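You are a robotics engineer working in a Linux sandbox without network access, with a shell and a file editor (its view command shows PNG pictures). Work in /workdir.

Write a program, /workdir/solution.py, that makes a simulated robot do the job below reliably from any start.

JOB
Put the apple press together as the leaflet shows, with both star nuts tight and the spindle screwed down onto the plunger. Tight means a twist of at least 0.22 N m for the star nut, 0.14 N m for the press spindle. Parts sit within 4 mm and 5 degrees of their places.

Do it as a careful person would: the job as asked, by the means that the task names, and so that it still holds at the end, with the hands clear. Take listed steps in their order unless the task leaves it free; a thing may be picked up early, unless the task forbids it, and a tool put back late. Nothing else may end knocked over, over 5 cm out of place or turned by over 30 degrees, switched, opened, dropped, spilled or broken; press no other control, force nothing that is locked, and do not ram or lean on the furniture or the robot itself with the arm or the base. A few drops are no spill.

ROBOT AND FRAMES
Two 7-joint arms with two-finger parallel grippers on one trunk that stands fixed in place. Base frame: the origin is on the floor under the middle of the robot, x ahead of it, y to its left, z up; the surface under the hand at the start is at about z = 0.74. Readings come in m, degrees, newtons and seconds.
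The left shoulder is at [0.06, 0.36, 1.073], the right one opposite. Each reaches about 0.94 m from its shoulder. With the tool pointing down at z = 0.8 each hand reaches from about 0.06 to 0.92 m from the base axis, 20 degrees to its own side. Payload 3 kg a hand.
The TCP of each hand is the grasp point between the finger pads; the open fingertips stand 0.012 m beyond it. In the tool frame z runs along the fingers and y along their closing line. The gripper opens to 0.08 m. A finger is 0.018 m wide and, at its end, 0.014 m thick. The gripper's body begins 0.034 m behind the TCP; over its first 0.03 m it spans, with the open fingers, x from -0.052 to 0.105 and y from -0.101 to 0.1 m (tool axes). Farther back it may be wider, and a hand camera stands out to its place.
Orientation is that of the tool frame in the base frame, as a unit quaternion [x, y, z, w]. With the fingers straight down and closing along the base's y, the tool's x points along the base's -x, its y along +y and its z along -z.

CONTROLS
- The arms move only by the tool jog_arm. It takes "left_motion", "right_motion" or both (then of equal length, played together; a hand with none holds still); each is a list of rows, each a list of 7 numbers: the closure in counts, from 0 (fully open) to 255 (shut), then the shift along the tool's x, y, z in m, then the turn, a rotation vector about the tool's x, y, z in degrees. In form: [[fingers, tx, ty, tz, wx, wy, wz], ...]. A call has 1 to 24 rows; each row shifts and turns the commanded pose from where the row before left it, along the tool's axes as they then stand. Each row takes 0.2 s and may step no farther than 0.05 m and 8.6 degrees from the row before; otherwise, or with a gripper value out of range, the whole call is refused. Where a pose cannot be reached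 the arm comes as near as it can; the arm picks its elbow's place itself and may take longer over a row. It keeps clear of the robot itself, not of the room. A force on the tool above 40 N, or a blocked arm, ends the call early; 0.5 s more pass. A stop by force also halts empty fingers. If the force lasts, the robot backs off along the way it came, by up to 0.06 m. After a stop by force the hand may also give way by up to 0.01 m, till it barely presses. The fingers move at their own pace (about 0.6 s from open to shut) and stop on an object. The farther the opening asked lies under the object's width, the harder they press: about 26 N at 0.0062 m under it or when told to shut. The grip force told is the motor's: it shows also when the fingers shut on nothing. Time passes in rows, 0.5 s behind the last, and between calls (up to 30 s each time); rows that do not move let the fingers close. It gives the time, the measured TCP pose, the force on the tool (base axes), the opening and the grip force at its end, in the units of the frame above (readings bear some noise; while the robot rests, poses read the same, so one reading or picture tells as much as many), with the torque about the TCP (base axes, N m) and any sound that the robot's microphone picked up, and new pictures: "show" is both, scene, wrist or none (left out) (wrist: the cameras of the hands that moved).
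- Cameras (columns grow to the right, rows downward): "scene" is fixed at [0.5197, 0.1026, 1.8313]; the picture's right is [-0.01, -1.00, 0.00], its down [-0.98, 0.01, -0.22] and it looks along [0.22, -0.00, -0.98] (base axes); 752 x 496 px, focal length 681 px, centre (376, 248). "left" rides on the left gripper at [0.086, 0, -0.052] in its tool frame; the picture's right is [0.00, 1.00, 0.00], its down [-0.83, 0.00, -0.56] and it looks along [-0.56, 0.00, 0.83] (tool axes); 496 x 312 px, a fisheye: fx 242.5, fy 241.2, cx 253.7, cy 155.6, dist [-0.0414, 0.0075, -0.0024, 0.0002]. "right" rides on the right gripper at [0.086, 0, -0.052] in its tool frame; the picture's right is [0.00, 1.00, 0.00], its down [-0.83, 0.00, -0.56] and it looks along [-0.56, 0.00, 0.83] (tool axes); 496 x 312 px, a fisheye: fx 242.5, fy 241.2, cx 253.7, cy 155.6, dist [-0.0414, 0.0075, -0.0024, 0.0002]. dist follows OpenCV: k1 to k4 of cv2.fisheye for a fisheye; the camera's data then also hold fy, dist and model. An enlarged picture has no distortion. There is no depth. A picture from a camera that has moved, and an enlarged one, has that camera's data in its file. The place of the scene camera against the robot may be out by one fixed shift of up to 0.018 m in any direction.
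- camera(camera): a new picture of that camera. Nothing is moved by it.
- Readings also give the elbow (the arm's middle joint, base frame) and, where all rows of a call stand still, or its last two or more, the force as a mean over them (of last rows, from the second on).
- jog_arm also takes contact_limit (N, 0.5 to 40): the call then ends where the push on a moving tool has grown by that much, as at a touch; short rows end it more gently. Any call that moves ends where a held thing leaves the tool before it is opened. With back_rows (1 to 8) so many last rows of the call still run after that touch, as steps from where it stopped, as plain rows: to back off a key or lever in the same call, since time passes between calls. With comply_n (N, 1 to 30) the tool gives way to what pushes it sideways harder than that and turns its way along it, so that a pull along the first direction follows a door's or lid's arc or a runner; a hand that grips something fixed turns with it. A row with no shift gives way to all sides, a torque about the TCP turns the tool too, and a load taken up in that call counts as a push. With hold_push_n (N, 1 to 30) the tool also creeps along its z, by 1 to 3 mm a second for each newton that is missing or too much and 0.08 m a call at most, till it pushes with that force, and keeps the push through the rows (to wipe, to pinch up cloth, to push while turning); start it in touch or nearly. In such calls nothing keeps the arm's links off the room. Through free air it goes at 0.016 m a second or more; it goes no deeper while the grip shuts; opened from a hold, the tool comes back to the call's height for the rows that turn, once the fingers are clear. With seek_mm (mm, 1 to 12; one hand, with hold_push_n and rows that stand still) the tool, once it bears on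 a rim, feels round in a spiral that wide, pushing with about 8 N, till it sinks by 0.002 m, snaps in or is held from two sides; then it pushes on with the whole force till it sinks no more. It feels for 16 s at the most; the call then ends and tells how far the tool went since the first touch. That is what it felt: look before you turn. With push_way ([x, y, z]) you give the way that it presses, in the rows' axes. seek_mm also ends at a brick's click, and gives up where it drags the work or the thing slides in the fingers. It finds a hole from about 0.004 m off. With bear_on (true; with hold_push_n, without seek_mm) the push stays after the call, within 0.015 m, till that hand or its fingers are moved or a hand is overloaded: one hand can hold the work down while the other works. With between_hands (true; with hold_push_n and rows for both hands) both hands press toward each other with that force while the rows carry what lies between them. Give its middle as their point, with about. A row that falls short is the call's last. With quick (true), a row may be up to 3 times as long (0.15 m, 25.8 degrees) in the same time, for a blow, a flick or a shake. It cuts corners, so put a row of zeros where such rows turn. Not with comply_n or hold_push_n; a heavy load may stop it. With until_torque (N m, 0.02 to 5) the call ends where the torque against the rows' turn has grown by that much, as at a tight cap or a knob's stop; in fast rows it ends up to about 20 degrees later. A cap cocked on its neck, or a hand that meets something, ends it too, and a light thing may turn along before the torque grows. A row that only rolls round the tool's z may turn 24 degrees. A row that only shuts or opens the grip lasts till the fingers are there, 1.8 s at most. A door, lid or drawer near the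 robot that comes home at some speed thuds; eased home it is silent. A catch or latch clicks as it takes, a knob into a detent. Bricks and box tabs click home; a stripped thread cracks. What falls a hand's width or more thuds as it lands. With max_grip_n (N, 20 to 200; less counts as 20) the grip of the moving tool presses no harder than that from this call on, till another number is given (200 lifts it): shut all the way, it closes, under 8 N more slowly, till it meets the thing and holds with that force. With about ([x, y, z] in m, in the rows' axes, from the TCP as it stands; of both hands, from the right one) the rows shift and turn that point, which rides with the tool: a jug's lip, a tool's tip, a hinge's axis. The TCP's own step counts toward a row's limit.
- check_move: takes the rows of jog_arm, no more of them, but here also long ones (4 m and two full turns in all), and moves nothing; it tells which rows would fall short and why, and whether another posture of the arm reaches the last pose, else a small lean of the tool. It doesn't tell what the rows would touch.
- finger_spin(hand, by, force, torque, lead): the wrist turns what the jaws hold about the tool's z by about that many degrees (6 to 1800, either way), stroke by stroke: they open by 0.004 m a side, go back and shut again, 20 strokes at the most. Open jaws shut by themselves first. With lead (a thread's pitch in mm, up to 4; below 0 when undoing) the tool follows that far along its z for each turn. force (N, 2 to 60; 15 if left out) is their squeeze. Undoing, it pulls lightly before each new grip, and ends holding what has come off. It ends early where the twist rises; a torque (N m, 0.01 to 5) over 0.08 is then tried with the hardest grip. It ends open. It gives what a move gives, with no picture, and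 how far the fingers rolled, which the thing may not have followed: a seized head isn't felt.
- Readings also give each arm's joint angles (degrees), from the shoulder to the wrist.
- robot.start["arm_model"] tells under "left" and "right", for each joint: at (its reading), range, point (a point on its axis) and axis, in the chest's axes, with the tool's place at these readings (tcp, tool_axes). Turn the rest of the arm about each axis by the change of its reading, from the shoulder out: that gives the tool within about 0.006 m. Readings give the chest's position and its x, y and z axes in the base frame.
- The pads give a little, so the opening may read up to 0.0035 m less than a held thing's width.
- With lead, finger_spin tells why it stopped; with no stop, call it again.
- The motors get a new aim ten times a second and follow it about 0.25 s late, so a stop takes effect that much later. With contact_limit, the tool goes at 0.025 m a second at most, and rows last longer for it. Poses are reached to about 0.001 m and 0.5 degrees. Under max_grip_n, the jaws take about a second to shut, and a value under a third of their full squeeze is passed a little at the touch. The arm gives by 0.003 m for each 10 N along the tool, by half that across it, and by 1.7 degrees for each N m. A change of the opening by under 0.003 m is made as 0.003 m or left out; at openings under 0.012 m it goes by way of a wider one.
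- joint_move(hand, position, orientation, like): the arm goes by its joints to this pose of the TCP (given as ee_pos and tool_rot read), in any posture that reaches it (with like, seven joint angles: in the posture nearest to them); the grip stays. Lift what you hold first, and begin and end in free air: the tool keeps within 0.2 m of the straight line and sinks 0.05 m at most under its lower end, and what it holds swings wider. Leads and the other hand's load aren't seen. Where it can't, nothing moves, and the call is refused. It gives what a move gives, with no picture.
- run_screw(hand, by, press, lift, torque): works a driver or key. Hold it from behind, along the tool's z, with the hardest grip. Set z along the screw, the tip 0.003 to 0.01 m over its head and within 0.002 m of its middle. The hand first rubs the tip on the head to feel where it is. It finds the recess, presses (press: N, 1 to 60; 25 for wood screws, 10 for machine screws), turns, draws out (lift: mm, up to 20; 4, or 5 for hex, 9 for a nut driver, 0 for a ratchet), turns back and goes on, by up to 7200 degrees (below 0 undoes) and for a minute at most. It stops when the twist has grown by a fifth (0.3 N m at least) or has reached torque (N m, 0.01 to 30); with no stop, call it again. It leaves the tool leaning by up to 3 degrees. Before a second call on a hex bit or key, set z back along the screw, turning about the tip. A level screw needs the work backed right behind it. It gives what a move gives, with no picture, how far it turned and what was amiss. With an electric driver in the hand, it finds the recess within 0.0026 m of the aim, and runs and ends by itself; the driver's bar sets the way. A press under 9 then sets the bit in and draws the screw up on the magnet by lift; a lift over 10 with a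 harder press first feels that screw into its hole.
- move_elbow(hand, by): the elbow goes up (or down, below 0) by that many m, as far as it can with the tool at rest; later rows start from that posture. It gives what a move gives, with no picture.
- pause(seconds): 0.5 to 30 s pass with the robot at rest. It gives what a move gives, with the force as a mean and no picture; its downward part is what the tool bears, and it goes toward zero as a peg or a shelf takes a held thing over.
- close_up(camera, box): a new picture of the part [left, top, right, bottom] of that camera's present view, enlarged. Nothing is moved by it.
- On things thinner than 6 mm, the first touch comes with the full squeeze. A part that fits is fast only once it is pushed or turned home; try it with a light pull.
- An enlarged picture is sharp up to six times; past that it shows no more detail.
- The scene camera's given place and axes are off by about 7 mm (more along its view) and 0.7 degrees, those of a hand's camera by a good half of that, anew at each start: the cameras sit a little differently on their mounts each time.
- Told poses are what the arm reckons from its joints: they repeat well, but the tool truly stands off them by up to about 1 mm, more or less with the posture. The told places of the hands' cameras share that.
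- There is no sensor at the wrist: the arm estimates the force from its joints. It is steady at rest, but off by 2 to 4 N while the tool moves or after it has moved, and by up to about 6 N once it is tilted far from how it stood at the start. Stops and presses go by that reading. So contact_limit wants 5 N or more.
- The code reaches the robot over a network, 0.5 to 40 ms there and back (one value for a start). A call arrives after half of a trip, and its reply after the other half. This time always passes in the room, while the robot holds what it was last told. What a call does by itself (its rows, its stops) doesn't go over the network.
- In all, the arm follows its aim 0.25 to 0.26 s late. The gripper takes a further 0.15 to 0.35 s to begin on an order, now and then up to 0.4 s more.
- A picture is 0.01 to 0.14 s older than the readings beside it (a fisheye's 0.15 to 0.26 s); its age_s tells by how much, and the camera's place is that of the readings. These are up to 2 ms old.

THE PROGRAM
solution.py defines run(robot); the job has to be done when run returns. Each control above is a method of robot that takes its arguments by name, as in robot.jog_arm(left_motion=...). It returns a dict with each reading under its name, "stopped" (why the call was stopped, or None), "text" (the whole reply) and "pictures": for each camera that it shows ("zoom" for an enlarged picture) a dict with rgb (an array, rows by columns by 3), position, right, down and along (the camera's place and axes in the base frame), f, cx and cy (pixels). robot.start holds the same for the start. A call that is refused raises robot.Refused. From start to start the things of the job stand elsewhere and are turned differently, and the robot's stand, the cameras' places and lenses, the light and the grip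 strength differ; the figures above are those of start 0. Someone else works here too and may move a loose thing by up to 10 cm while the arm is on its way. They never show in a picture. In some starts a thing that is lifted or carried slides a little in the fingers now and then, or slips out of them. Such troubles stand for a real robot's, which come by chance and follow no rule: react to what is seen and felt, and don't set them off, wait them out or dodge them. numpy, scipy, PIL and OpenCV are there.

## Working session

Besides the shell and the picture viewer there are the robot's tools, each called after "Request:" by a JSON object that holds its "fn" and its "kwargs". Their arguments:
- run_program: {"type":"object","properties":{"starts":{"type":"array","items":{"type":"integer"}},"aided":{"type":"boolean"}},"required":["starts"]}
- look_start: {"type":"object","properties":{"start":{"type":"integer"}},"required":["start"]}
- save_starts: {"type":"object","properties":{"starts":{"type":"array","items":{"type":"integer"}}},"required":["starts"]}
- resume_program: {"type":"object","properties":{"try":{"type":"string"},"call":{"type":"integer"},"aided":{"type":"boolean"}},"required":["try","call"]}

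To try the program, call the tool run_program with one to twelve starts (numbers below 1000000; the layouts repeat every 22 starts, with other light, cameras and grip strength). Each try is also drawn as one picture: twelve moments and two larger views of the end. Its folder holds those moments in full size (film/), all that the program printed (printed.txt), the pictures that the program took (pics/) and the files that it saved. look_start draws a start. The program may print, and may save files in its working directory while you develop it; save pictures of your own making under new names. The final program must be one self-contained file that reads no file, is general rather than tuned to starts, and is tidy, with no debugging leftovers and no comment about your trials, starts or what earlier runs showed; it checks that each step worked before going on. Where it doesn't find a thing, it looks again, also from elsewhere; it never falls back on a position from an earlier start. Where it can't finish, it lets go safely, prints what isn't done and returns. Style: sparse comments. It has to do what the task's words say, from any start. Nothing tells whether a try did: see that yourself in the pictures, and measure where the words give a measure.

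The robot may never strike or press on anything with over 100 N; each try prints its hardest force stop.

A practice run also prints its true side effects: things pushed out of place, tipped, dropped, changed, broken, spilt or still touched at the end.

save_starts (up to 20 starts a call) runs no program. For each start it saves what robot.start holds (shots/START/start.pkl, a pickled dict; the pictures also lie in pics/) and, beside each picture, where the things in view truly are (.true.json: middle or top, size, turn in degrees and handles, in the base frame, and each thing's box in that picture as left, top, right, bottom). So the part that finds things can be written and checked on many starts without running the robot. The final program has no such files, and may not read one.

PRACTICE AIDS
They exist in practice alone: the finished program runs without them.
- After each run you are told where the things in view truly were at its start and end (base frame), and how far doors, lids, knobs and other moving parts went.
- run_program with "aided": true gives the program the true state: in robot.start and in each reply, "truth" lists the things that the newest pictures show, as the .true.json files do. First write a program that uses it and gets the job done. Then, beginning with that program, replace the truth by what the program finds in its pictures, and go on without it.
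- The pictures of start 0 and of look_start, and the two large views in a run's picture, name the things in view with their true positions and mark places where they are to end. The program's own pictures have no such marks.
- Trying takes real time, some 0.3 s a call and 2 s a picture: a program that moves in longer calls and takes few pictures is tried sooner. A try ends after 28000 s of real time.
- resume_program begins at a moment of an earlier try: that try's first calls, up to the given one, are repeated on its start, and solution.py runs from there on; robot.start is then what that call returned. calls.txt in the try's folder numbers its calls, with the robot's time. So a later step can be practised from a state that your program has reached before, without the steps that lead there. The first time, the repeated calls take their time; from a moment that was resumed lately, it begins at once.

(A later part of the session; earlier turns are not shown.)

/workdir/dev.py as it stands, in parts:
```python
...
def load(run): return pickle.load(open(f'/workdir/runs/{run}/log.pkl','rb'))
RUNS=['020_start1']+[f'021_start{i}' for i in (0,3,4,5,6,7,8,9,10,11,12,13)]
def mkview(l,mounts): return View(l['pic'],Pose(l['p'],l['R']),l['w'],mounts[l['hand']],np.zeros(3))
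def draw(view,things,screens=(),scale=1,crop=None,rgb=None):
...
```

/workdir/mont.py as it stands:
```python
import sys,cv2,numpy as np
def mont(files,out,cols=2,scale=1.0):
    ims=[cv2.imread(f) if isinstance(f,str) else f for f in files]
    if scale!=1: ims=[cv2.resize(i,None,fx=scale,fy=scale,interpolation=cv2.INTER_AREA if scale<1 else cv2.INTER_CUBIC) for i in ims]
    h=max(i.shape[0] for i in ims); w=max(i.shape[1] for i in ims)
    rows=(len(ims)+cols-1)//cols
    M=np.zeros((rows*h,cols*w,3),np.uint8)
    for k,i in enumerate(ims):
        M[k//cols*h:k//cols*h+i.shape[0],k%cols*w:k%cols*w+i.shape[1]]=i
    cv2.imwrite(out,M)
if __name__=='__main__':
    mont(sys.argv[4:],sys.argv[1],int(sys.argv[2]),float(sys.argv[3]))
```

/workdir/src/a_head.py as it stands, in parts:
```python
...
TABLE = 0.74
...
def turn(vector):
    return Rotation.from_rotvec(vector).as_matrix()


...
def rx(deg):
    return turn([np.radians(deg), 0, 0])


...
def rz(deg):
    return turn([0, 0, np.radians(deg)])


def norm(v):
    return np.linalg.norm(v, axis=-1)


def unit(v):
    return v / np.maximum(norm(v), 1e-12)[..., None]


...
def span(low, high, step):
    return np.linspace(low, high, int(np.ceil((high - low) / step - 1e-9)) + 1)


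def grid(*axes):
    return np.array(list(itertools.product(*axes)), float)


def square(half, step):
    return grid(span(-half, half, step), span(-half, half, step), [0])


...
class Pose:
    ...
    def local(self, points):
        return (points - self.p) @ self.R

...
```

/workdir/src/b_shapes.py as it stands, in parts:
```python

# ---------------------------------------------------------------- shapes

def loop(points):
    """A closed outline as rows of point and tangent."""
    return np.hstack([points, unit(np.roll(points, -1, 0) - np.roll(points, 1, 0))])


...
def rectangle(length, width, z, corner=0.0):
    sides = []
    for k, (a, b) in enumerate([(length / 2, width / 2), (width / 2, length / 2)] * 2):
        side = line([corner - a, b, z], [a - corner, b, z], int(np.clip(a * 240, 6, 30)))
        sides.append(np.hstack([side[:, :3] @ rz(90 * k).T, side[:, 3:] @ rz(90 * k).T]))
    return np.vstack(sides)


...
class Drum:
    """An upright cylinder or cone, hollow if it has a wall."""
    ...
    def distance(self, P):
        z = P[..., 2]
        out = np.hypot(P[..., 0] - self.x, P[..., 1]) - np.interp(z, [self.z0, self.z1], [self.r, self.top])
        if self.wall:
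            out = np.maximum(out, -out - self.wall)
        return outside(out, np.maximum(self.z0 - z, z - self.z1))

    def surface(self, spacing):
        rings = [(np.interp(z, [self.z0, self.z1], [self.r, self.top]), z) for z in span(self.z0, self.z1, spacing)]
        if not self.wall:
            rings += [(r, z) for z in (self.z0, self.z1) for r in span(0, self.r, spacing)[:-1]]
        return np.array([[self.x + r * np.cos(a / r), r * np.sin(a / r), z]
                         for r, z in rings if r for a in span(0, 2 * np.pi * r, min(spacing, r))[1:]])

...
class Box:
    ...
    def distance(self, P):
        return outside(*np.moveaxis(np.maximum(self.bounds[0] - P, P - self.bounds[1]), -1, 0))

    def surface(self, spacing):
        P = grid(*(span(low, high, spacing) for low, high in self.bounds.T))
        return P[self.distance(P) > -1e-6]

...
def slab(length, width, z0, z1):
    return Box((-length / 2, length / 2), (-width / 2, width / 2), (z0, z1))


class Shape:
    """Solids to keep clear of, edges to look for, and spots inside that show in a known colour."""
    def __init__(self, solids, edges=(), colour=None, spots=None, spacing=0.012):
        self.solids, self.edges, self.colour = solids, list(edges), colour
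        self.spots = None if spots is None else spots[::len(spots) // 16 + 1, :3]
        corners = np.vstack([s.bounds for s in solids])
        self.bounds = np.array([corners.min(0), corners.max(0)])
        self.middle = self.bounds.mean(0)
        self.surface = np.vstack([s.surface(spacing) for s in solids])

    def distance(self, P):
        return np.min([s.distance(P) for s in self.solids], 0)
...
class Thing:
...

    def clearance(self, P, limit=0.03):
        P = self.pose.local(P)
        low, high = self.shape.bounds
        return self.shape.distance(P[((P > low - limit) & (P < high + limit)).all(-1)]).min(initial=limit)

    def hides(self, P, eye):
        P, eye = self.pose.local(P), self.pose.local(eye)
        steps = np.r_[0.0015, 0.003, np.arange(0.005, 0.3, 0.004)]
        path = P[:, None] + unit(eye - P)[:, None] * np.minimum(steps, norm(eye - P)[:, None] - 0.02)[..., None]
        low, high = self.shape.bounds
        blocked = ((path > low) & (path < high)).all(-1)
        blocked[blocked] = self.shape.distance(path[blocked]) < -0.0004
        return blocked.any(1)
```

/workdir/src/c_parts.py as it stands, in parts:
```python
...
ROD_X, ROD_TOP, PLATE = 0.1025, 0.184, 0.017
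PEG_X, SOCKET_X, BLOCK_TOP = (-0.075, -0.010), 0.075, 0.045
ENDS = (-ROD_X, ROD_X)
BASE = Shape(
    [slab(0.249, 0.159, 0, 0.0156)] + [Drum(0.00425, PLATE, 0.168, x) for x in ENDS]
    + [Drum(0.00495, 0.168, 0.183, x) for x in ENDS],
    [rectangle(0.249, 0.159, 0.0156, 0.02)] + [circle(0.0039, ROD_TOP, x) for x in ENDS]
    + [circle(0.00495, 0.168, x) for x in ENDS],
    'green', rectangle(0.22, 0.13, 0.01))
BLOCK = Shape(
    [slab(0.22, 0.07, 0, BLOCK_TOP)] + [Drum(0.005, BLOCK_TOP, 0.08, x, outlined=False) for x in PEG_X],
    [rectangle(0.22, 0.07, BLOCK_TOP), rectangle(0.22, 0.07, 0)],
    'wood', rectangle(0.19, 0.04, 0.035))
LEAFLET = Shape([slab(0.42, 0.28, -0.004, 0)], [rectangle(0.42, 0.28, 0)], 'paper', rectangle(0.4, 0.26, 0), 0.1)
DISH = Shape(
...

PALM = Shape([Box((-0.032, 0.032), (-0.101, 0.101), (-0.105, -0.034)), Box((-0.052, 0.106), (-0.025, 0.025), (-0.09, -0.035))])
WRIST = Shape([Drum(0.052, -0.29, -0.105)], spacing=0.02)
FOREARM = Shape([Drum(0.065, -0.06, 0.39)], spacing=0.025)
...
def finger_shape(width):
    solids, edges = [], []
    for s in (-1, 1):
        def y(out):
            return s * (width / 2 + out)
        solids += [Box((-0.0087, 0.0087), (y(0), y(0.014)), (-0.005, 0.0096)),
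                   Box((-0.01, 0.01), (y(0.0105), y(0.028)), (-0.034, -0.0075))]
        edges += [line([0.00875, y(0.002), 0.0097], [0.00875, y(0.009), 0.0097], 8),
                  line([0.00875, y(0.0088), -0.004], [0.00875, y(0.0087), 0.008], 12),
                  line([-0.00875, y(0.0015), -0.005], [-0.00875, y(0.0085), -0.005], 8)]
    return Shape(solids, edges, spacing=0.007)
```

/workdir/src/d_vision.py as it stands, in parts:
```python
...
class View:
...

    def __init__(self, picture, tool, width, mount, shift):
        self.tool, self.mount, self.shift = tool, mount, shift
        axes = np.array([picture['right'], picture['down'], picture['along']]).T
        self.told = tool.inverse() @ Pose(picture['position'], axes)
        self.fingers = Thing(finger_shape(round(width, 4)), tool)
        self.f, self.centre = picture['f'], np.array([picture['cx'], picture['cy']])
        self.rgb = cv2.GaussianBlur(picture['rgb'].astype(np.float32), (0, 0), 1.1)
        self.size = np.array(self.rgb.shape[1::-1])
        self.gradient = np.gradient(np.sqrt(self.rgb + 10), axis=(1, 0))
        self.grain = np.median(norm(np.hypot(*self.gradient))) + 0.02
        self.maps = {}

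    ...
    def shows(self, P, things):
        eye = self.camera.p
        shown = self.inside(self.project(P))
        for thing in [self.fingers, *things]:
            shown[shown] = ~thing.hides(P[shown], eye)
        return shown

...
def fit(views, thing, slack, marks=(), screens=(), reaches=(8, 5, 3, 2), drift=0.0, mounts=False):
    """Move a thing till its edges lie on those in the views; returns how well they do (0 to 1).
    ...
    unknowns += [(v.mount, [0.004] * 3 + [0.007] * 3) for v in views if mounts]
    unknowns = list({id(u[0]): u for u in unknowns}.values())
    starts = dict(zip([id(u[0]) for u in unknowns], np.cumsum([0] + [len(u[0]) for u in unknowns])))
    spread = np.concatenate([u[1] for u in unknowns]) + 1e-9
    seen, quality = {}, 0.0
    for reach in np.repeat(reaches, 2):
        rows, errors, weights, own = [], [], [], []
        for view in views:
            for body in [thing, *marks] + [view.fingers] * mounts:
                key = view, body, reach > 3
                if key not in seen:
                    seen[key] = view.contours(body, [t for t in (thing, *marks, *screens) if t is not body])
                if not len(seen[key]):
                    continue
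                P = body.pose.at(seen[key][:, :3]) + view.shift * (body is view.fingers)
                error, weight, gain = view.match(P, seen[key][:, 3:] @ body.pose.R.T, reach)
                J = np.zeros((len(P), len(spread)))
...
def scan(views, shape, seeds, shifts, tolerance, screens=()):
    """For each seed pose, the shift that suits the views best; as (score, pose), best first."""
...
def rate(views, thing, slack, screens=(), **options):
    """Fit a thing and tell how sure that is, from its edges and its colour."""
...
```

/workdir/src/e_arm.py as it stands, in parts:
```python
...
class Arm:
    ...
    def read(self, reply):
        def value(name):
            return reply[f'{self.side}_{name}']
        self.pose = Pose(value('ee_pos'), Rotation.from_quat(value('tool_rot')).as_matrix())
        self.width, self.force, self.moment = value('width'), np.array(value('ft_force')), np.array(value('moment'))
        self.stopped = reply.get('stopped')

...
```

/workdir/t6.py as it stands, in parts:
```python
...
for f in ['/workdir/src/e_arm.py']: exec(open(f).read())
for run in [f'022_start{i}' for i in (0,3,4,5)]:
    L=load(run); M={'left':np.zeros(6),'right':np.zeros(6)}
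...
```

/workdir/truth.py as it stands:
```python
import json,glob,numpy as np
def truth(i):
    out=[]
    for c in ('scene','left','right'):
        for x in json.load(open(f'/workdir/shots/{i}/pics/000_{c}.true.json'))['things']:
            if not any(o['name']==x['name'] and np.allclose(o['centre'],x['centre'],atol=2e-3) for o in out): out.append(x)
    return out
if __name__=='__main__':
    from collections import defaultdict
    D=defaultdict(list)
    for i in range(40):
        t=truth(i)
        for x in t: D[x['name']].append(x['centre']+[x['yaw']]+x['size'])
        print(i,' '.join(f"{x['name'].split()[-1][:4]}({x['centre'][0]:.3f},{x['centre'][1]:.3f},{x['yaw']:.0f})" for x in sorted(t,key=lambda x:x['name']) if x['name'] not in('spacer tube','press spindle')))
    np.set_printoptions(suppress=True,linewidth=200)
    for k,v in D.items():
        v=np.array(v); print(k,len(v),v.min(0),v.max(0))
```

```bash
cd /workdir && grep -E "SLIP|MOVED|BLOCKED|ends" runs/02[01]_start*/printed.txt | sed -e "s/'size.*'tilt'/'tilt'/" | cut -c1-330; python3 -c "
from truth import *
for t in truth(3): print({k:v for k,v in t.items() if k!='box'})
"
```

```text
runs/021_start0/printed.txt:BLOCKED juice dish {'name': 'juice dish', 'centre': [0.603, 0.381, 0.755], 'tilt': 0, 'foot_top_z': [0.74, 0.771]}
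runs/021_start10/printed.txt:MOVED LATE press spindle [ 0.786 -0.229  0.74 ] {'name': 'press spindle', 'centre': [0.79, -0.229, 0.793], 'tilt': 5, 'foot_top_z': [0.743, 0.843]}
runs/021_start10/printed.txt:SLIP press spindle leg 2 dt 6.2 [  -0.   -2. -176.] tilt 5 yaw 1.0 w 0.0524 0.0448 p [0.7718 0.099  1.0414] None []
runs/021_start10/printed.txt:   ends {'name': 'press spindle', 'centre': [0.903, 0.105, 0.79], 'tilt': 176, 'foot_top_z': [0.741, 0.84]}
runs/021_start11/printed.txt:MOVED juice dish [0.66  0.345 0.74 ] [0.652 0.342 0.74 ] {'name': 'juice dish', 'centre': [0.652, 0.342, 0.756], 'tilt': 0, 'foot_top_z': [0.74, 0.771]}
runs/021_start11/printed.txt:BLOCKED juice dish {'name': 'juice dish', 'centre': [0.598, 0.329, 0.755], 'tilt': 0, 'foot_top_z': [0.74, 0.771]}
runs/021_start11/printed.txt:BLOCKED spacer tube {'name': 'spacer tube', 'centre': [0.802, -0.084, 0.851], 'tilt': 0, 'foot_top_z': [0.785, 0.918]}
runs/021_start12/printed.txt:BLOCKED juice dish {'name': 'juice dish', 'centre': [0.626, 0.368, 0.755], 'tilt': 0, 'foot_top_z': [0.74, 0.771]}
runs/021_start3/printed.txt:MOVED LATE star nut [ 0.695 -0.175  0.74 ] {'name': 'star nut', 'centre': [0.709, -0.089, 0.751], 'tilt': 0, 'foot_top_z': [0.74, 0.762]}
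runs/021_start3/printed.txt:SLIP star nut leg 0 dt 1.9 [  0.   0. -60.] tilt 0 yaw 0.0 w 0.0 0.0 p [ 0.695  -0.1744  0.8143] None []
runs/021_start3/printed.txt:   ends {'name': 'star nut', 'centre': [0.709, -0.089, 0.751], 'tilt': 0, 'foot_top_z': [0.74, 0.762]}
runs/021_start4/printed.txt:BLOCKED press spindle {'name': 'press spindle', 'centre': [0.849, -0.252, 0.793], 'tilt': 2, 'foot_top_z': [0.744, 0.841]}
runs/021_start7/printed.txt:BLOCKED juice dish {'name': 'juice dish', 'centre': [0.639, 0.339, 0.755], 'tilt': 0, 'foot_top_z': [0.74, 0.771]}
runs/021_start7/printed.txt:SLIP spacer tube leg 0 dt 1.7 [ -1.  -1. -57.] tilt 0 yaw -16.0 w 0.0206 0.0 p [ 0.8481 -0.1777  0.9562] stopped in row 6 (right hand): the held thing left the tool; the commanded pose is now the measured one []
runs/021_start7/printed.txt:   ends {'name': 'spacer tube', 'centre': [0.847, -0.179, 0.851], 'tilt': 0, 'foot_top_z': [0.785, 0.918]}
runs/021_start8/printed.txt:SLIP slatted cage leg 0 dt 1.7 [-19.   4. -39.] tilt 22 yaw 0.0 w 0.0091 0.0087 p [0.7115 0.5223 0.8719] None []
runs/021_start8/printed.txt:SLIP slatted cage leg 1 dt 2.8 [ 86.   9. -67.] tilt 0 yaw 9.0 w 0.0091 0.0 p [0.614  0.5029 0.8785] stopped in row 3 (left hand): the held thing left the tool; the commanded pose is now the measured one []
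runs/021_start8/printed.txt:   ends {'name': 'slatted cage', 'centre': [0.75, 0.511, 0.782], 'tilt': 0, 'foot_top_z': [0.74, 0.825]}
runs/021_start8/printed.txt:SLIP press plunger leg 0 dt 1.9 [  1.   0. -20.] tilt 1 yaw 0.0 w 0.0338 0.0331 p [0.82   0.3771 0.8965] None []
runs/021_start9/printed.txt:MOVED slatted cage [0.71  0.534 0.74 ] [0.721 0.547 0.74 ] {'name': 'slatted cage', 'centre': [0.721, 0.547, 0.783], 'tilt': 0, 'foot_top_z': [0.74, 0.825]}
runs/021_start9/printed.txt:MOVED LATE slatted cage [0.721 0.547 0.74 ] {'name': 'slatted cage', 'centre': [0.756, 0.59, 0.782], 'tilt': 0, 'foot_top_z': [0.74, 0.825]}
runs/021_start9/printed.txt:SLIP slatted cage leg 0 dt 1.7 [ -0.   0. -59.] tilt 0 yaw 0.0 w 0.0 0.0 p [0.6694 0.5469 0.8715] None []
runs/021_start9/printed.txt:   ends {'name': 'slatted cage', 'centre': [0.756, 0.59, 0.782], 'tilt': 0, 'foot_top_z': [0.74, 0.825]}
runs/021_start9/printed.txt:BLOCKED spacer tube {'name': 'spacer tube', 'centre': [0.822, -0.078, 0.851], 'tilt': 0, 'foot_top_z': [0.785, 0.918]}
{'name': 'juice dish', 'centre': [0.623, 0.341, 0.755], 'size': [0.16, 0.16, 0.031], 'yaw': -94.0, 'tilt': 0, 'foot_top_z': [0.74, 0.771]}
{'name': 'slatted cage', 'centre': [0.839, 0.506, 0.782], 'size': [0.111, 0.111, 0.085], 'yaw': -88.0, 'tilt': 0, 'foot_top_z': [0.74, 0.825]}
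{'name': 'press plunger', 'centre': [0.787, 0.341, 0.798], 'size': [0.088, 0.088, 0.116], 'yaw': -105.0, 'tilt': 0, 'foot_top_z': [0.74, 0.856], 'handles': [[0.787, 0.341, 0.84]]}
{'name': 'spacer tube', 'centre': [0.813, -0.123, 0.851], 'size': [0.021, 0.021, 0.133], 'yaw': -94.0, 'tilt': 0, 'foot_top_z': [0.785, 0.918]}
{'name': 'spacer tube', 'centre': [0.809, -0.188, 0.851], 'size': [0.021, 0.021, 0.133], 'yaw': -94.0, 'tilt': 0, 'foot_top_z': [0.785, 0.918]}
{'name': 'cross beam', 'centre': [0.627, -0.103, 0.755], 'size': [0.244, 0.036, 0.03], 'yaw': -91.0, 'tilt': 0, 'foot_top_z': [0.74, 0.77]}
{'name': 'star nut', 'centre': [0.709, -0.089, 0.751], 'size': [0.036, 0.036, 0.022], 'yaw': -75.0, 'tilt': 0, 'foot_top_z': [0.74, 0.762]}
{'name': 'star nut', 'centre': [0.695, -0.175, 0.751], 'size': [0.036, 0.036, 0.022], 'yaw': -93.0, 'tilt': 0, 'foot_top_z': [0.74, 0.762]}
{'name': 'press spindle', 'centre': [0.804, -0.273, 0.792], 'size': [0.053, 0.053, 0.096], 'yaw': -94.0, 'tilt': 0, 'foot_top_z': [0.744, 0.84]}
{'name': 'peg block', 'centre': [0.808, -0.198, 0.78], 'size': [0.22, 0.07, 0.08], 'yaw': -94.0, 'tilt': 0, 'foot_top_z': [0.74, 0.82]}
{'name': 'apple press base', 'centre': [0.77, 0.11, 0.832], 'size': [0.25, 0.16, 0.184], 'yaw': -90.0, 'tilt': 0, 'foot_top_z': [0.74, 0.924]}
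```

```bash
cd /workdir && cut -c1-200 runs/017_start2/printed.txt | head -24; echo; tail -22 runs/019_start2/printed.txt | cut -c1-200; tail -5 runs/022_start0/printed.txt | cut -c1-700; ls runs/019_start2
```

```text
[l] go t=472.6 p=769.9,7.0,927.4 e=-0.1,0.0,-1.1 re=0.0,0.0,0.0 F=1.2,0.3,-0.5 M=0.01,0.23,0.03 w=53.6 ff=0.0 q=24,59,5,47,-5,74,-31
[l] back t=473.3 p=770.0,7.1,927.5 e=0.0,0.1,-1.0 re=-0.0,-0.0,2.9 F=0.7,0.7,0.0 M=-0.05,0.08,0.09 w=53.6 ff=0.0
[l] fw t=474.0 p=769.9,6.8,927.5 e=-0.1,-0.2,-1.0 re=0.0,-0.2,-0.0 F=1.1,0.0,0.1 M=0.02,0.28,0.08 w=53.6 ff=0.1
[l] grip t=475.7 p=769.5,6.6,927.5 e=-0.5,-0.4,-1.0 re=0.0,0.0,-0.2 F=1.5,-3.7,0.8 M=0.05,0.29,-0.03 w=34.7 ff=21.6
2 roll 119.07 M [0.11 0.11 0.42] F [-1.5 -4.1 -0.8] 0.0347 [-76.0] []
2 roll 117.23 M [0.07 0.08 0.42] F [-1.7 -2.7 -0.6] 0.0347 [-78.0] []
2 roll 115.32 M [-0.19  0.24  0.34] F [-5.  -0.4  0.9] 0.0347 [-79.0] []
2 roll 113.67 M [-0.18  0.09  0.53] F [-3.4 -1.9  1.6] 0.0347 [-80.0] []
2 roll 111.76 M [-0.02 -0.12  0.51] F [ 0.6 -4.8 -1.1] 0.0347 [-81.0] []
2 roll 109.63 M [-0.11  0.07  0.44] F [-3.1 -1.9  1.7] 0.0352 [-82.0] []
2 roll 107.5 M [-0.36  0.27  0.57] F [-1.2 -2.6 -0.4] 0.0352 [-82.0] []
2 roll 105.53 M [-0.15  0.38  0.48] F [ 1.1 -4.1 -0.2] 0.0354 [-82.0] []
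2 roll 103.65 M [-0.14 -0.17  0.33] F [-2.7 -3.   0.7] 0.0357 [-82.0] []
2 roll 101.28 M [-0.13 -0.09  0.3 ] F [-5.2 -0.6  2.9] 0.0357 [-82.0] []
2 roll 99.41 M [-0.17  0.51  0.42] F [-0.6  0.7  0.6] 0.0357 [-82.0] []
2 roll 97.38 M [-0.02  0.    0.56] F [-0.2 -0.5  0.3] 0.0357 [-83.0] []
-2 roll 97.86 M [-0.16  0.06 -0.25] F [ 0.6  0.3 -0.6] 0.0359 [-82.0] []
-2 roll 99.98 M [-0.03  0.11 -0.44] F [-3.9  2.9  1.5] 0.0357 [-82.0] []
-2 roll 102.02 M [-0.06  0.3  -0.42] F [-1.2  1.5 -0.1] 0.0357 [-82.0] []
-2 roll 103.97 M [-0.17  0.37 -0.04] F [1.8 0.2 0.2] 0.0357 [-82.0] []
[l] grip t=489.5 p=769.2,7.1,927.2 e=0.0,0.1,0.1 re=-0.0,0.2,0.2 F=0.5,-0.2,0.7 M=-0.13,0.14,0.14 w=59.6 ff=0.0
[l] go t=490.6 p=769.0,7.1,986.8 e=-0.2,0.1,-0.3 re=-0.0,0.2,0.7 F=0.6,1.2,-2.0 M=-0.20,0.10,0.03 w=59.6 ff=0.1 q=23,59,8,39,-7,82,-47
[l] go t=494.4 p=546.8,396.5,1051.2 e=-3.2,-3.5,1.2 re=0.1,-0.2,0.6 F=0.5,0.3,-1.4 M=-0.14,-0.01,0.12 w=59.6 ff=0.1 q=4,-9,-8,132,-2,57,-3
[r] go t=496.7 p=699.6,-198.9,1000.1 e=-0.4,1.1,0.1 re=0.1,0.2,0.1 F=-0.8,1.0,0.3 M=-0.15,0.29,0.10 w=59.6 ff=0.1 q=60,21,-46,118,29,24,-15

   truth [([0.771, 0.111, 0.932], 0, -89.0, [0.884, 0.98])]
[l] spin {'by': 720, 'lead': 3, 'force': 20, 'torque': 0.25} t=734.4 p=770.7,110.4,972.2 e=0.0,0.0,0.0 re=0.0,0.0,0.0 F=0.7,-0.6,-0.1 M=-0.02,0.31,-0.08 w=66.7 ff=0.0 STOP
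      ['fingers rolled: 332.0', 'strokes: 4', 'stopped: the twist at the wrist rose to the torque asked for']
   truth [([0.771, 0.111, 0.93], 0, -86.0, [0.882, 0.978])]
[l] grip t=736.4 p=770.7,110.4,972.2 e=0.0,0.0,0.0 re=0.0,0.0,0.0 F=0.8,-0.4,-0.1 M=-0.01,0.34,-0.07 w=52.7 ff=21.8
2 roll 28.85 M 0.39 0.0527 [-87.0] []
2 roll 26.6 M 0.42 0.0524 [-87.0] []
2 roll 24.71 M 0.37 0.0522 [-87.0] []
2 roll 22.26 M 0.14 0.052 [-87.0] []
2 roll 20.51 M 0.08 0.0515 [-87.0] []
2 roll 18.64 M 0.3 0.0513 [-87.0] []
2 roll 17.38 M 0.78 0.0513 [-87.0] []
2 roll 15.17 M 0.83 0.0517 [-87.0] []
2 roll 13.55 M 0.79 0.0522 [-87.0] []
2 roll 11.14 M 0.64 0.0524 [-87.0] []
2 roll 9.06 M 0.56 0.0527 [-87.0] []
2 roll 7.0 M 0.67 0.0529 [-87.0] []
-2 roll 7.45 M -0.26 0.0527 [-86.0] []
-2 roll 9.4 M -0.36 0.0527 [-84.0] []
-2 roll 11.48 M -0.24 0.0527 [-82.0] []
[l] grip t=749.0 p=770.3,110.2,972.5 e=0.0,0.0,0.1 re=0.0,0.0,0.5 F=1.0,-0.2,-1.3 M=-0.13,0.16,0.12 w=79.8 ff=0.1
[l] go t=750.0 p=770.1,110.1,1031.6 e=-0.2,-0.1,-0.8 re=0.0,0.0,0.5 F=1.3,0.3,-1.5 M=0.10,0.14,0.09 w=79.8 ff=0.1 q=4,44,26,62,-19,77,-141
right err [ 0.8 -0.3 -0.6] then [0. 0. 0.] [0. 0. 0.] [ 0.23  0.11 -0.11] roll 40 spare 0.263 [-1.3, -9.6, -3.3, 128.3, -0.4, 61.5, -4.3]
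right err [ 1.   0.3 -0.4] then [-0.1  0.  -0.2] [0. 0. 0.] [0.   0.09 0.  ] roll 75 spare 0.259 [15.3, 10.1, 15.0, 124.6, -43.2, 25.0, 65.8]
left err [-0.7 -0.1  0.3] then [-0.1  0.1  0. ] [0. 0. 0.] [0.06 0.06 0.33] roll 23 spare 0.264 [15.7, -6.9, -6.5, 125.5, 55.4, 64.9, -107.1]
left err [-0.9 -0.3 -0.2] then [0.1 0.  0. ] [0. 0. 0.] [ 0.33 -0.05 -0.03] roll -37 spare 0.427 [14.5, -39.1, 24.9, 155.6, 53.7, 22.8, -48.0]
right hand would fall short: row 2 (row 2: the arm is stretched; short by 0.127 m and 0.0 degrees; no clear posture reaches the last pose from here)
calls.txt
film
film.png
log.pkl
pics
printed.txt
solution.py
```

```bash
cd /workdir && cat > t7.py <<'E'
from dev import *
L=load('022_start0'); ims=[]
for l in L:
    if l['tag']=='surveyz' or (l['tag']=='calz' and len(ims)in(2,3,4)): ims.append(l['pic']['rgb'][...,::-1]); print(l['tag'],l['pic']['rgb'].shape,l['pic']['f'])
mont([ims[0],ims[1],ims[4]],'v/a.png',3,1)
print([ (l['pic']['rgb'].shape,round(l['pic']['f'])) for l in L][:9])
E
python3 t7.py
```

```text
surveyz (496, 496, 3) 257.3
surveyz (496, 496, 3) 257.4
calz (496, 496, 3) 340.4
calz (496, 496, 3) 340.3
calz (496, 496, 3) 340.3
[((496, 496, 3), 257), ((496, 496, 3), 257), ((496, 496, 3), 340), ((496, 496, 3), 1458), ((496, 496, 3), 1451), ((496, 496, 3), 340), ((496, 496, 3), 1850), ((496, 496, 3), 1466), ((496, 496, 3), 340)]
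```

View /workdir/v/a.png

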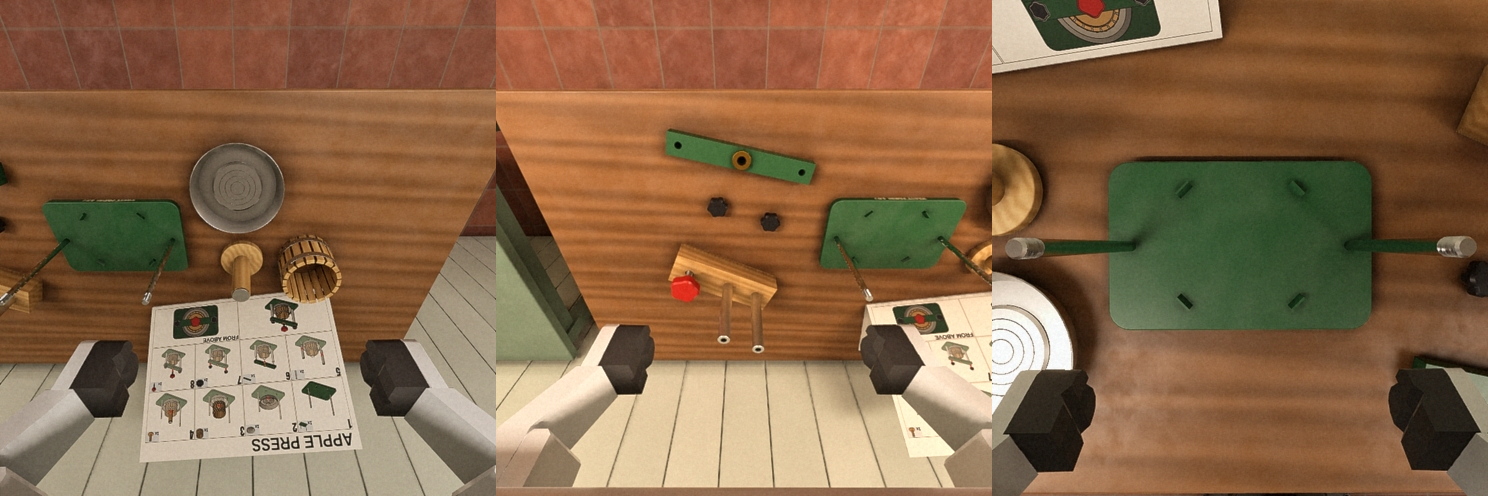

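```bash
cd /workdir && python3 - <<'E'
import re
s=open('src/a_head.py').read()
s=s.replace("    return Rotation.from_rotvec(vector).as_matrix()","    return cv2.Rodrigues(np.array(vector, float))[0]")
open('src/a_head.py','w').write(s)

s=open('src/b_shapes.py').read()
s=s.replace("""        self.middle = self.bounds.mean(0)
        self.surface = np.vstack([s.surface(spacing) for s in solids])
""","""        self.middle = self.bounds.mean(0)
        self.surface = np.vstack([s.surface(spacing) for s in solids])
        self.radius = norm(self.surface - self.middle).max()
""")
s=s.replace("""    def clearance(self, P, limit=0.03):
        P = self.pose.local(P)
        low, high = self.shape.bounds
        return self.shape.distance(P[((P > low - limit) & (P < high + limit)).all(-1)]).min(initial=limit)
""","""    def clearance(self, P, limit):
        P = self.pose.local(P)
        low, high = self.shape.bounds
        P = P[((P > low - limit) & (P < high + limit)).all(-1)]
        return min(self.shape.distance(P).min(), limit) if len(P) else limit

    def gap(self, other, limit=0.04):
        if norm(self.middle - other.middle) > self.shape.radius + other.shape.radius + limit:
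            return limit
        return min(self.clearance(other.surface, limit), other.clearance(self.surface, limit))
""")
s=s.replace("""        P, eye = self.pose.local(P), self.pose.local(eye)
        steps = np.r_[0.0015, 0.003, np.arange(0.005, 0.3, 0.004)]
        path = P[:, None] + unit(eye - P)[:, None] * np.minimum(steps, norm(eye - P)[:, None] - 0.02)[..., None]
        low, high = self.shape.bounds
        blocked = ((path > low) & (path < high)).all(-1)
        blocked[blocked] = self.shape.distance(path[blocked]) < -0.0004
        return blocked.any(1)
""","""        P, eye = self.pose.local(P), self.pose.local(eye)
        hidden = norm(np.cross(unit(eye - P), self.shape.middle - P)) < self.shape.radius
        if hidden.any():
            P, (low, high) = P[hidden], self.shape.bounds
            steps = np.minimum(SIGHT_STEPS, norm(eye - P)[:, None] - 0.02)
            path = P[:, None] + unit(eye - P)[:, None] * steps[..., None]
            blocked = ((path > low) & (path < high)).all(-1)
            blocked[blocked] = self.shape.distance(path[blocked]) < -0.0004
            hidden[hidden] = blocked.any(1)
        return hidden
""")
s=s.replace("""def loop(points):""","""SIGHT_STEPS = np.r_[0.0015, 0.003, np.arange(0.005, 0.2, 0.004), np.arange(0.2, 0.6, 0.015)]


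def loop(points):""",1)
s=s.replace("# ---------------------------------------------------------------- shapes\n\nSIGHT","# ---------------------------------------------------------------- shapes\n\nSIGHT")
open('src/b_shapes.py','w').write(s)

s=open('src/c_parts.py').read()
s=s.replace("""    + [Drum(0.00495, 0.168, 0.183, x) for x in ENDS],""","""    + [Drum(0.00495, 0.168, 0.183, x) for x in ENDS]
    + [Box((0.046 * a, 0.059 * a), (0.046 * b, 0.059 * b), (PLATE, 0.025)) for a in (-1, 1) for b in (-1, 1)],""")
s=s.replace("PEG_X, SOCKET_X, BLOCK_TOP = (-0.075, -0.010), 0.075, 0.045","PEGS, SOCKETS, BLOCK_TOP = (-0.075, -0.01, 0.01, 0.075), (-0.075, 0.075), 0.045")
s=s.replace("for x in PEG_X]","for x in PEGS]")
s=s.replace("rectangle(0.4, 0.26, 0), 0.1)","rectangle(0.4, 0.26, 0), 0.03)")
s=s.replace("""PALM = Shape([Box((-0.032, 0.032), (-0.101, 0.101), (-0.105, -0.034)), Box((-0.052, 0.106), (-0.025, 0.025), (-0.09, -0.035))])
WRIST = Shape([Drum(0.052, -0.29, -0.105)], spacing=0.02)""","""PALM = Shape([Box((-0.024, 0.024), (-0.101, 0.101), (-0.07, -0.034)), Box((-0.032, 0.032), (-0.104, 0.104), (-0.115, -0.07))])
BRACKET = Shape([Box((0, 0.106), (-0.022, 0.022), (-0.085, -0.035)), Box((-0.052, 0), (-0.035, 0.035), (-0.095, -0.04))])
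WRIST = Shape([Drum(0.052, -0.29, -0.115)], spacing=0.02)""")
s=s.replace("(-0.005, 0.0096)),","(-0.005, 0.0105)),")
open('src/c_parts.py','w').write(s)

s=open('src/d_vision.py').read()
s=s.replace("def __init__(self, picture, tool, width, mount, shift):\n        self.tool, self.mount, self.shift = tool, mount, shift",
"def __init__(self, picture, tool, width, mount, shift, screens=()):\n        self.tool, self.mount, self.shift = tool, mount, shift")
s=s.replace("""        self.f, self.centre =""","""        self.screens = [self.fingers, Thing(PALM, tool), *screens]
        self.f, self.centre =""")
s=s.replace("for thing in [self.fingers, *things]:","for thing in [*things, *self.screens]:")
s=s.replace("for body in [thing, *marks] + [view.fingers] * mounts:","for body in [thing, *marks] + [view.fingers] * (mounts and int(reach) < 7):")
open('src/d_vision.py','w').write(s)
E
cat > t7.py <<'E'
from dev import *
for run in [f'022_start{i}' for i in (0,3,4,5)]+RUNS[:6]:
    L=load(run); M={'left':np.zeros(6),'right':np.zeros(6)}; t0=time.time()
    V=[mkview(l,M) for l in L if l['tag']=='calz']
    b=Thing(BASE,Pose([0.776,0.104,0.74],rz(-92)))
    q0=fit(V,b,[0.01,0.01,0.001,0.002,0.002,0.05],drift=0.006,reaches=(20,14,10,6,3))
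    q1=fit(V,b,[0.01,0.01,0.001,0.002,0.002,0.05],mounts=True,reaches=(8,7,6,4,3,2),drift=0.0004)
    print(run,round(q0,2),round(q1,2),((b.pose.p-[.77,.11,.74])*1000).round(1),round(b.pose.yaw+90,2),round(b.pose.lean,2),(M['left']*1000).round(1),(M['right']*1000).round(1),'%.1fs'%(time.time()-t0))
    S=[mkview(l,M) for l in L if l['tag']=='surveyz']; t0=time.time()
    seeds=[Pose([x,y,TABLE+0.14*np.sin(np.radians(72))],rz(a-90)@rx(72)) for x,y,a in grid(span(0.8,1.2,0.1),span(-0.4,0.6,0.1),span(-40,40,4))]
    F=scan(S,LEAFLET,seeds,square(0.05,0.008),0.01); out=[]
    for sc,p in F[:5]:
        t=Thing(LEAFLET,p); q=rate(S,t,[.01,.01,.01,.05,.05,.05],reaches=(12,8,5,3,2)); out.append((q,sc,t))
    q,sc,t=max(out,key=lambda o:o[0]); print('   leaflet',round(q,2),round(sc,2),t.pose.p,round(t.pose.yaw+90,1),round(t.pose.lean,1),[round(o[0],2) for o in out],'%.1fs'%(time.time()-t0))
    if run=='022_start3': mont([draw(v,[t]) for v in S],'v/a.png',2,1)
E
python3 t7.py
```

```text
022_start0 0.75 0.74 [ 0.  -0.9 -0.1] -0.09 0.07 [-6.6  0.2 10.9 -1.8 -3.6  3.6] [-5.5 -5.1  3.3  0.5 -3.4  0.3] 0.9s
   leaflet 0.57 0.55 [0.9945 0.3361 0.8734] 9.7 67.5 [np.float64(0.57), np.float64(0.49), np.float64(0.55), np.float64(0.49), np.float64(0.52)] 8.1s
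022_start3 0.7 0.71 [-0.  -0.4 -0.2] -0.03 0.13 [ 3.6 -2.9 -4.8  2.  -0.4  2.3] [-2.   3.8  0.9 -5.1  3.1  9.9] 1.1s
   leaflet 0.58 0.59 [0.9812 0.3391 0.8777] 7.2 68.9 [np.float64(0.54), np.float64(0.53), np.float64(0.56), np.float64(0.49), np.float64(0.58)] 8.1s
022_start4 0.75 0.76 [ 0.9 -0.3 -0.1] -0.04 0.12 [  1.2   1.7   2.3  -4.4  -1.8 -11.5] [-1.7  3.4  0.7 -5.   1.8  0.6] 0.9s
   leaflet 0.75 0.62 [1.006  0.3621 0.8652] -7.3 64.7 [np.float64(0.69), np.float64(0.69), np.float64(0.75), np.float64(0.66), np.float64(0.7)] 7.1s
022_start5 0.72 0.72 [0.8 0.7 0.6] -0.01 0.08 [ 7.2 -0.7 -3.9 -5.2 -4.8 -1.4] [ 1.1  0.1  1.6  6.8 -3.2 -0.7] 0.8s
   leaflet 0.57 0.62 [1.007  0.4551 0.8684] 4.3 69.3 [np.float64(0.49), np.float64(0.53), np.float64(0.49), np.float64(0.57), np.float64(0.56)] 6.4s
020_start1 0.71 0.71 [ 0.  -0.4 -0.5] 0.03 0.13 [-0.5 -2.3 -2.  -4.8 -2.3 -4.7] [-1.6  3.6  3.4 -6.9 -4.4 -3.7] 0.8s
   leaflet 0.67 0.6 [1.0042 0.4993 0.8756] 8.6 62.5 [np.float64(0.65), np.float64(0.64), np.float64(0.49), np.float64(0.67), np.float64(0.6)] 5.6s
021_start0 0.75 0.73 [ 0.1 -0.6 -0.2] -0.15 0.09 [-6.6  0.2 11.3 -2.2 -4.3  3.8] [-5.6 -4.9  3.2  0.6 -2.7  1.7] 0.7s
   leaflet 0.54 0.55 [0.9961 0.3345 0.8892] 17.1 63.6 [np.float64(0.54), np.float64(0.5), np.float64(0.45), np.float64(0.45), np.float64(0.37)] 5.4s
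021_start3 0.7 0.7 [-0.  -0.4 -0.1] -0.06 0.12 [ 3.2 -3.3 -4.9  1.3  0.1  2.6] [-1.6  3.8  1.  -5.4  2.1  9.4] 0.7s
   leaflet 0.56 0.59 [1.0016 0.3522 0.8584] 5.2 67.3 [np.float64(0.53), np.float64(0.56), np.float64(0.53), np.float64(0.52), np.float64(0.54)] 5.6s
021_start4 0.75 0.76 [ 1.1 -0.3 -0.2] -0.05 0.13 [  0.7   2.    2.4  -3.8  -1.3 -10.4] [-1.4  3.1  0.7 -5.5  1.  -0.1] 0.8s
   leaflet 0.75 0.61 [1.0057 0.362  0.8654] -7.6 64.8 [np.float64(0.74), np.float64(0.72), np.float64(0.74), np.float64(0.75), np.float64(0.69)] 6.2s
021_start5 0.71 0.71 [1.1 0.5 0.7] -0.06 0.08 [ 7.1 -0.4 -4.  -4.8 -4.3  0.5] [ 1.1 -0.2  1.7  6.  -3.7 -1.4] 0.9s
   leaflet 0.6 0.61 [1.0075 0.4546 0.8681] 4.1 69.2 [np.float64(0.55), np.float64(0.5), np.float64(0.54), np.float64(0.6), np.float64(0.47)] 6.0s
021_start6 0.72 0.72 [-0.1  0.6 -0.6] 0.02 0.06 [ 1.2  0.9 -0.8 -1.9 -5.5  3.2] [-0.  -1.  -0.   0.4  8.7 -4.3] 0.8s
   leaflet 0.55 0.61 [0.9942 0.4562 0.8833] 15.9 67.0 [np.float64(0.55), np.float64(0.54), np.float64(0.51), np.float64(0.48), np.float64(0.4)] 5.8s
```

View /workdir/v/a.png

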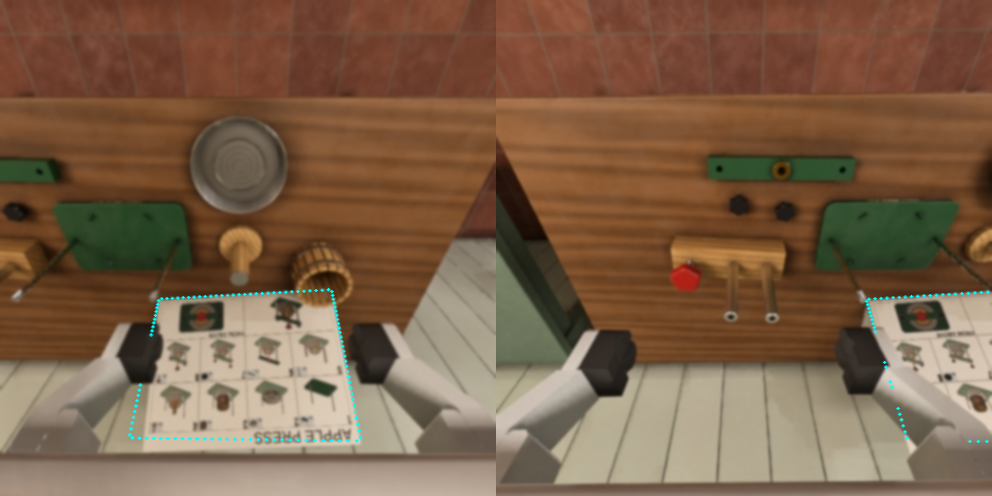

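```bash
cd /workdir && grep -l -i leaflet shots/*/pics/*.true.json | head -3; grep -h -i -o '"name": "[^"]*"' shots/*/pics/*.true.json | sort | uniq -c; python3 - <<'E'
from mont import mont
mont([f'/workdir/shots/{i}/pics/000_scene.png' for i in range(12)],'/workdir/v/b.png',4,0.5)
E
```

```text
shots/24/pics/000_left.true.json
shots/24/pics/000_right.true.json
shots/24/pics/000_scene.true.json
     99 "name": "apple press base"
    120 "name": "cross beam"
    120 "name": "juice dish"
      3 "name": "leaflet"
     90 "name": "peg block"
    120 "name": "press plunger"
    120 "name": "press spindle"
    120 "name": "slatted cage"
    240 "name": "spacer tube"
    240 "name": "star nut"
```

View /workdir/v/b.png

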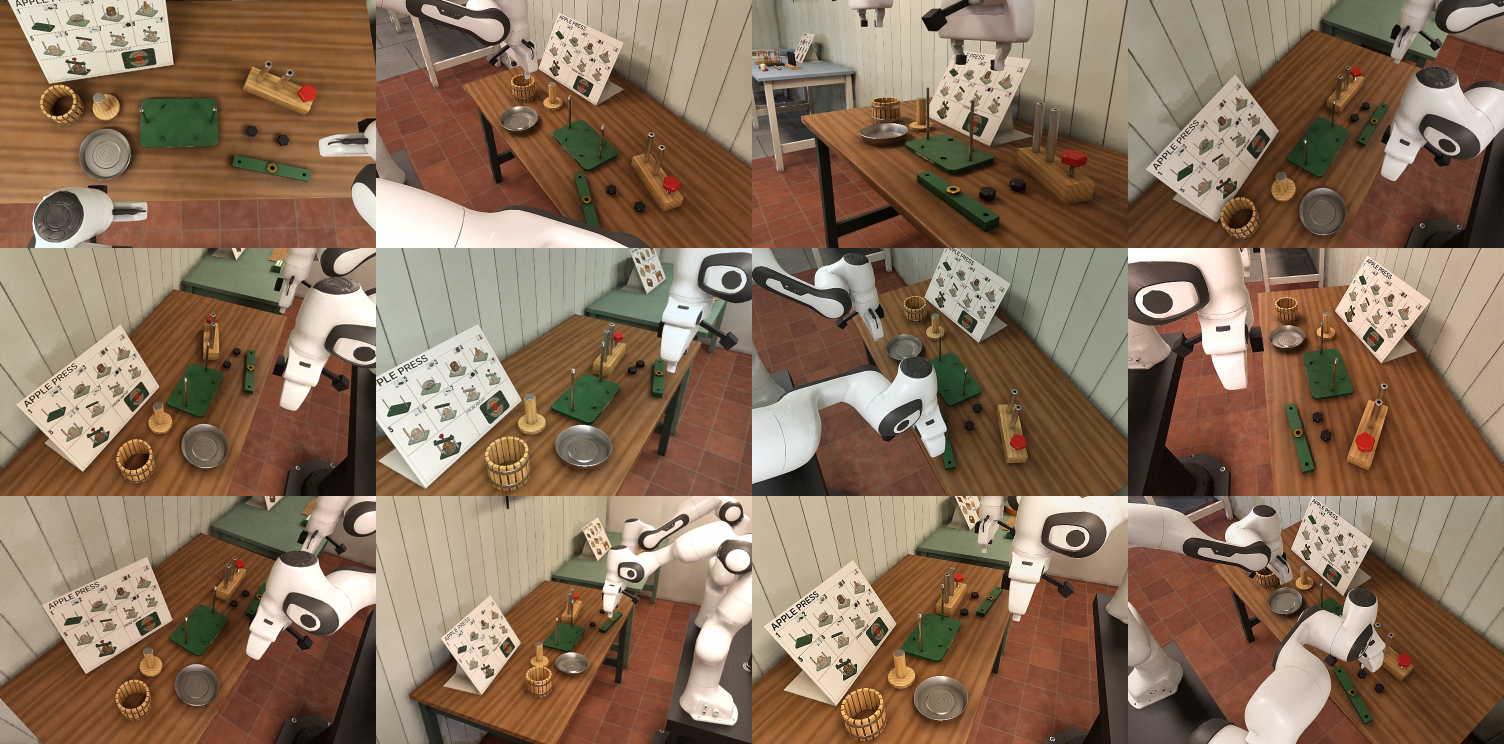

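```bash
cd /workdir && python3 - <<'E'
import json
for t in json.load(open('shots/24/pics/000_left.true.json'))['things']:
    if t['name']=='leaflet': print(t)
E
cat > t7.py <<'E'
from dev import *
data=[]
for run in [f'022_start{i}' for i in (0,3,4,5)]:
    L=load(run); M={'left':np.zeros(6),'right':np.zeros(6)}; t0=time.time()
    V=[mkview(l,M) for l in L if l['tag']=='calz']
    b=Thing(BASE,Pose([0.776,0.104,0.74],rz(-92)))
    q0=fit(V,b,[0.01,0.01,0.001,0.002,0.002,0.05],drift=0.006,reaches=(20,14,10,6,3))
    q1=fit(V,b,[0.01,0.01,0.001,0.002,0.002,0.05],mounts=True,reaches=(8,7,6,4,3,2),drift=0.0004)
    data.append(([mkview(l,M) for l in L if l['tag']=='surveyz'],V))
near=[(0.9945,0.3361,9.7),(0.98,0.339,7),(1.006,0.362,-7),(1.007,0.455,4)]
for w,h,lean in [(0.42,0.297,65),(0.40,0.283,65),(0.40,0.30,65),(0.38,0.28,65),(0.42,0.297,68),(0.42,0.297,62),(0.41,0.29,65)]:
    sh=Shape([slab(w, h, -0.004, 0)], [rectangle(w, h, 0)], 'paper', rectangle(0.36, 0.24, 0), 0.03); o=[];ims=[]
    for (S,V),n in zip(data,near):
        seeds=[Pose([n[0],n[1],TABLE+h/2*np.sin(np.radians(lean))],rz(a-90)@rx(lean)) for a in span(-20,20,2)]
        out=[]
        for sc,p in scan(S,sh,seeds,square(0.04,0.004),0.006)[:4]:
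            t=Thing(sh,p); q=rate(S+V,t,[.01,.01,.01,.05,.05,.05],reaches=(8,5,3,2)); out.append((q,sc,t))
        q,sc,t=max(out,key=lambda o:o[0]); o.append(f'{q:.2f} {sc:.2f} {t.pose.p.round(3)} {t.pose.yaw+90:.0f} {t.pose.lean:.1f} lo{t.surface[:,2].min():.3f}'); ims.append(draw(S[0],[t]))
    print(w,h,lean,' | '.join(o))
    if (w,h,lean)==(0.42,0.297,65): mont(ims,'v/a.png',4,0.8)
E
python3 t7.py
```

```text
{'name': 'leaflet', 'centre': [1.027, 0.284, 0.873], 'size': [0.42, 0.193, 0.265], 'yaw': -94.0, 'tilt': 0, 'foot_top_z': [0.74, 1.005], 'box': [151, 198, 386, 309]}
0.42 0.297 65 0.82 0.69 [1.014 0.343 0.873] 9 59.9 lo0.741 | 0.81 0.69 [1.007 0.35  0.873] 6 59.9 lo0.741 | 0.83 0.71 [1.016 0.361 0.872] -7 60.1 lo0.741 | 0.75 0.64 [1.025 0.457 0.873] 3 59.7 lo0.743
0.4 0.283 65 0.73 0.57 [1.007 0.332 0.871] 10 60.8 lo0.742 | 0.73 0.59 [0.999 0.338 0.871] 7 61.5 lo0.742 | 0.74 0.61 [1.006 0.352 0.871] -6 60.7 lo0.742 | 0.70 0.58 [1.016 0.445 0.872] 5 60.7 lo0.742
0.4 0.3 65 0.76 0.64 [1.016 0.333 0.875] 9 59.8 lo0.743 | 0.74 0.66 [1.006 0.339 0.877] 6 60.3 lo0.742 | 0.78 0.69 [1.014 0.351 0.875] -7 60.3 lo0.742 | 0.72 0.64 [1.023 0.446 0.877] 4 60.1 lo0.743
0.38 0.28 65 0.70 0.56 [1.012 0.323 0.866] 9 60.1 lo0.742 | 0.69 0.58 [0.996 0.328 0.872] 8 61.0 lo0.742 | 0.72 0.60 [0.999 0.342 0.873] -4 60.9 lo0.742 | 0.67 0.64 [1.01  0.434 0.876] 7 61.0 lo0.742
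0.42 0.297 68 0.82 0.64 [1.014 0.343 0.873] 9 60.0 lo0.741 | 0.81 0.66 [1.007 0.349 0.873] 6 60.0 lo0.741 | 0.82 0.70 [1.016 0.361 0.872] -7 60.2 lo0.741 | 0.75 0.64 [1.025 0.457 0.873] 3 59.7 lo0.743
0.42 0.297 62 0.81 0.69 [1.014 0.343 0.873] 9 59.8 lo0.742 | 0.81 0.69 [1.007 0.35  0.873] 6 59.9 lo0.741 | 0.83 0.70 [1.016 0.361 0.872] -7 60.0 lo0.741 | 0.75 0.62 [1.025 0.457 0.873] 3 59.6 lo0.743
0.41 0.29 65 0.78 0.65 [1.01  0.338 0.872] 9 60.2 lo0.742 | 0.76 0.63 [1.003 0.344 0.872] 6 60.4 lo0.742 | 0.78 0.69 [1.012 0.356 0.871] -7 60.5 lo0.742 | 0.73 0.60 [1.02  0.451 0.873] 4 60.4 lo0.743
```

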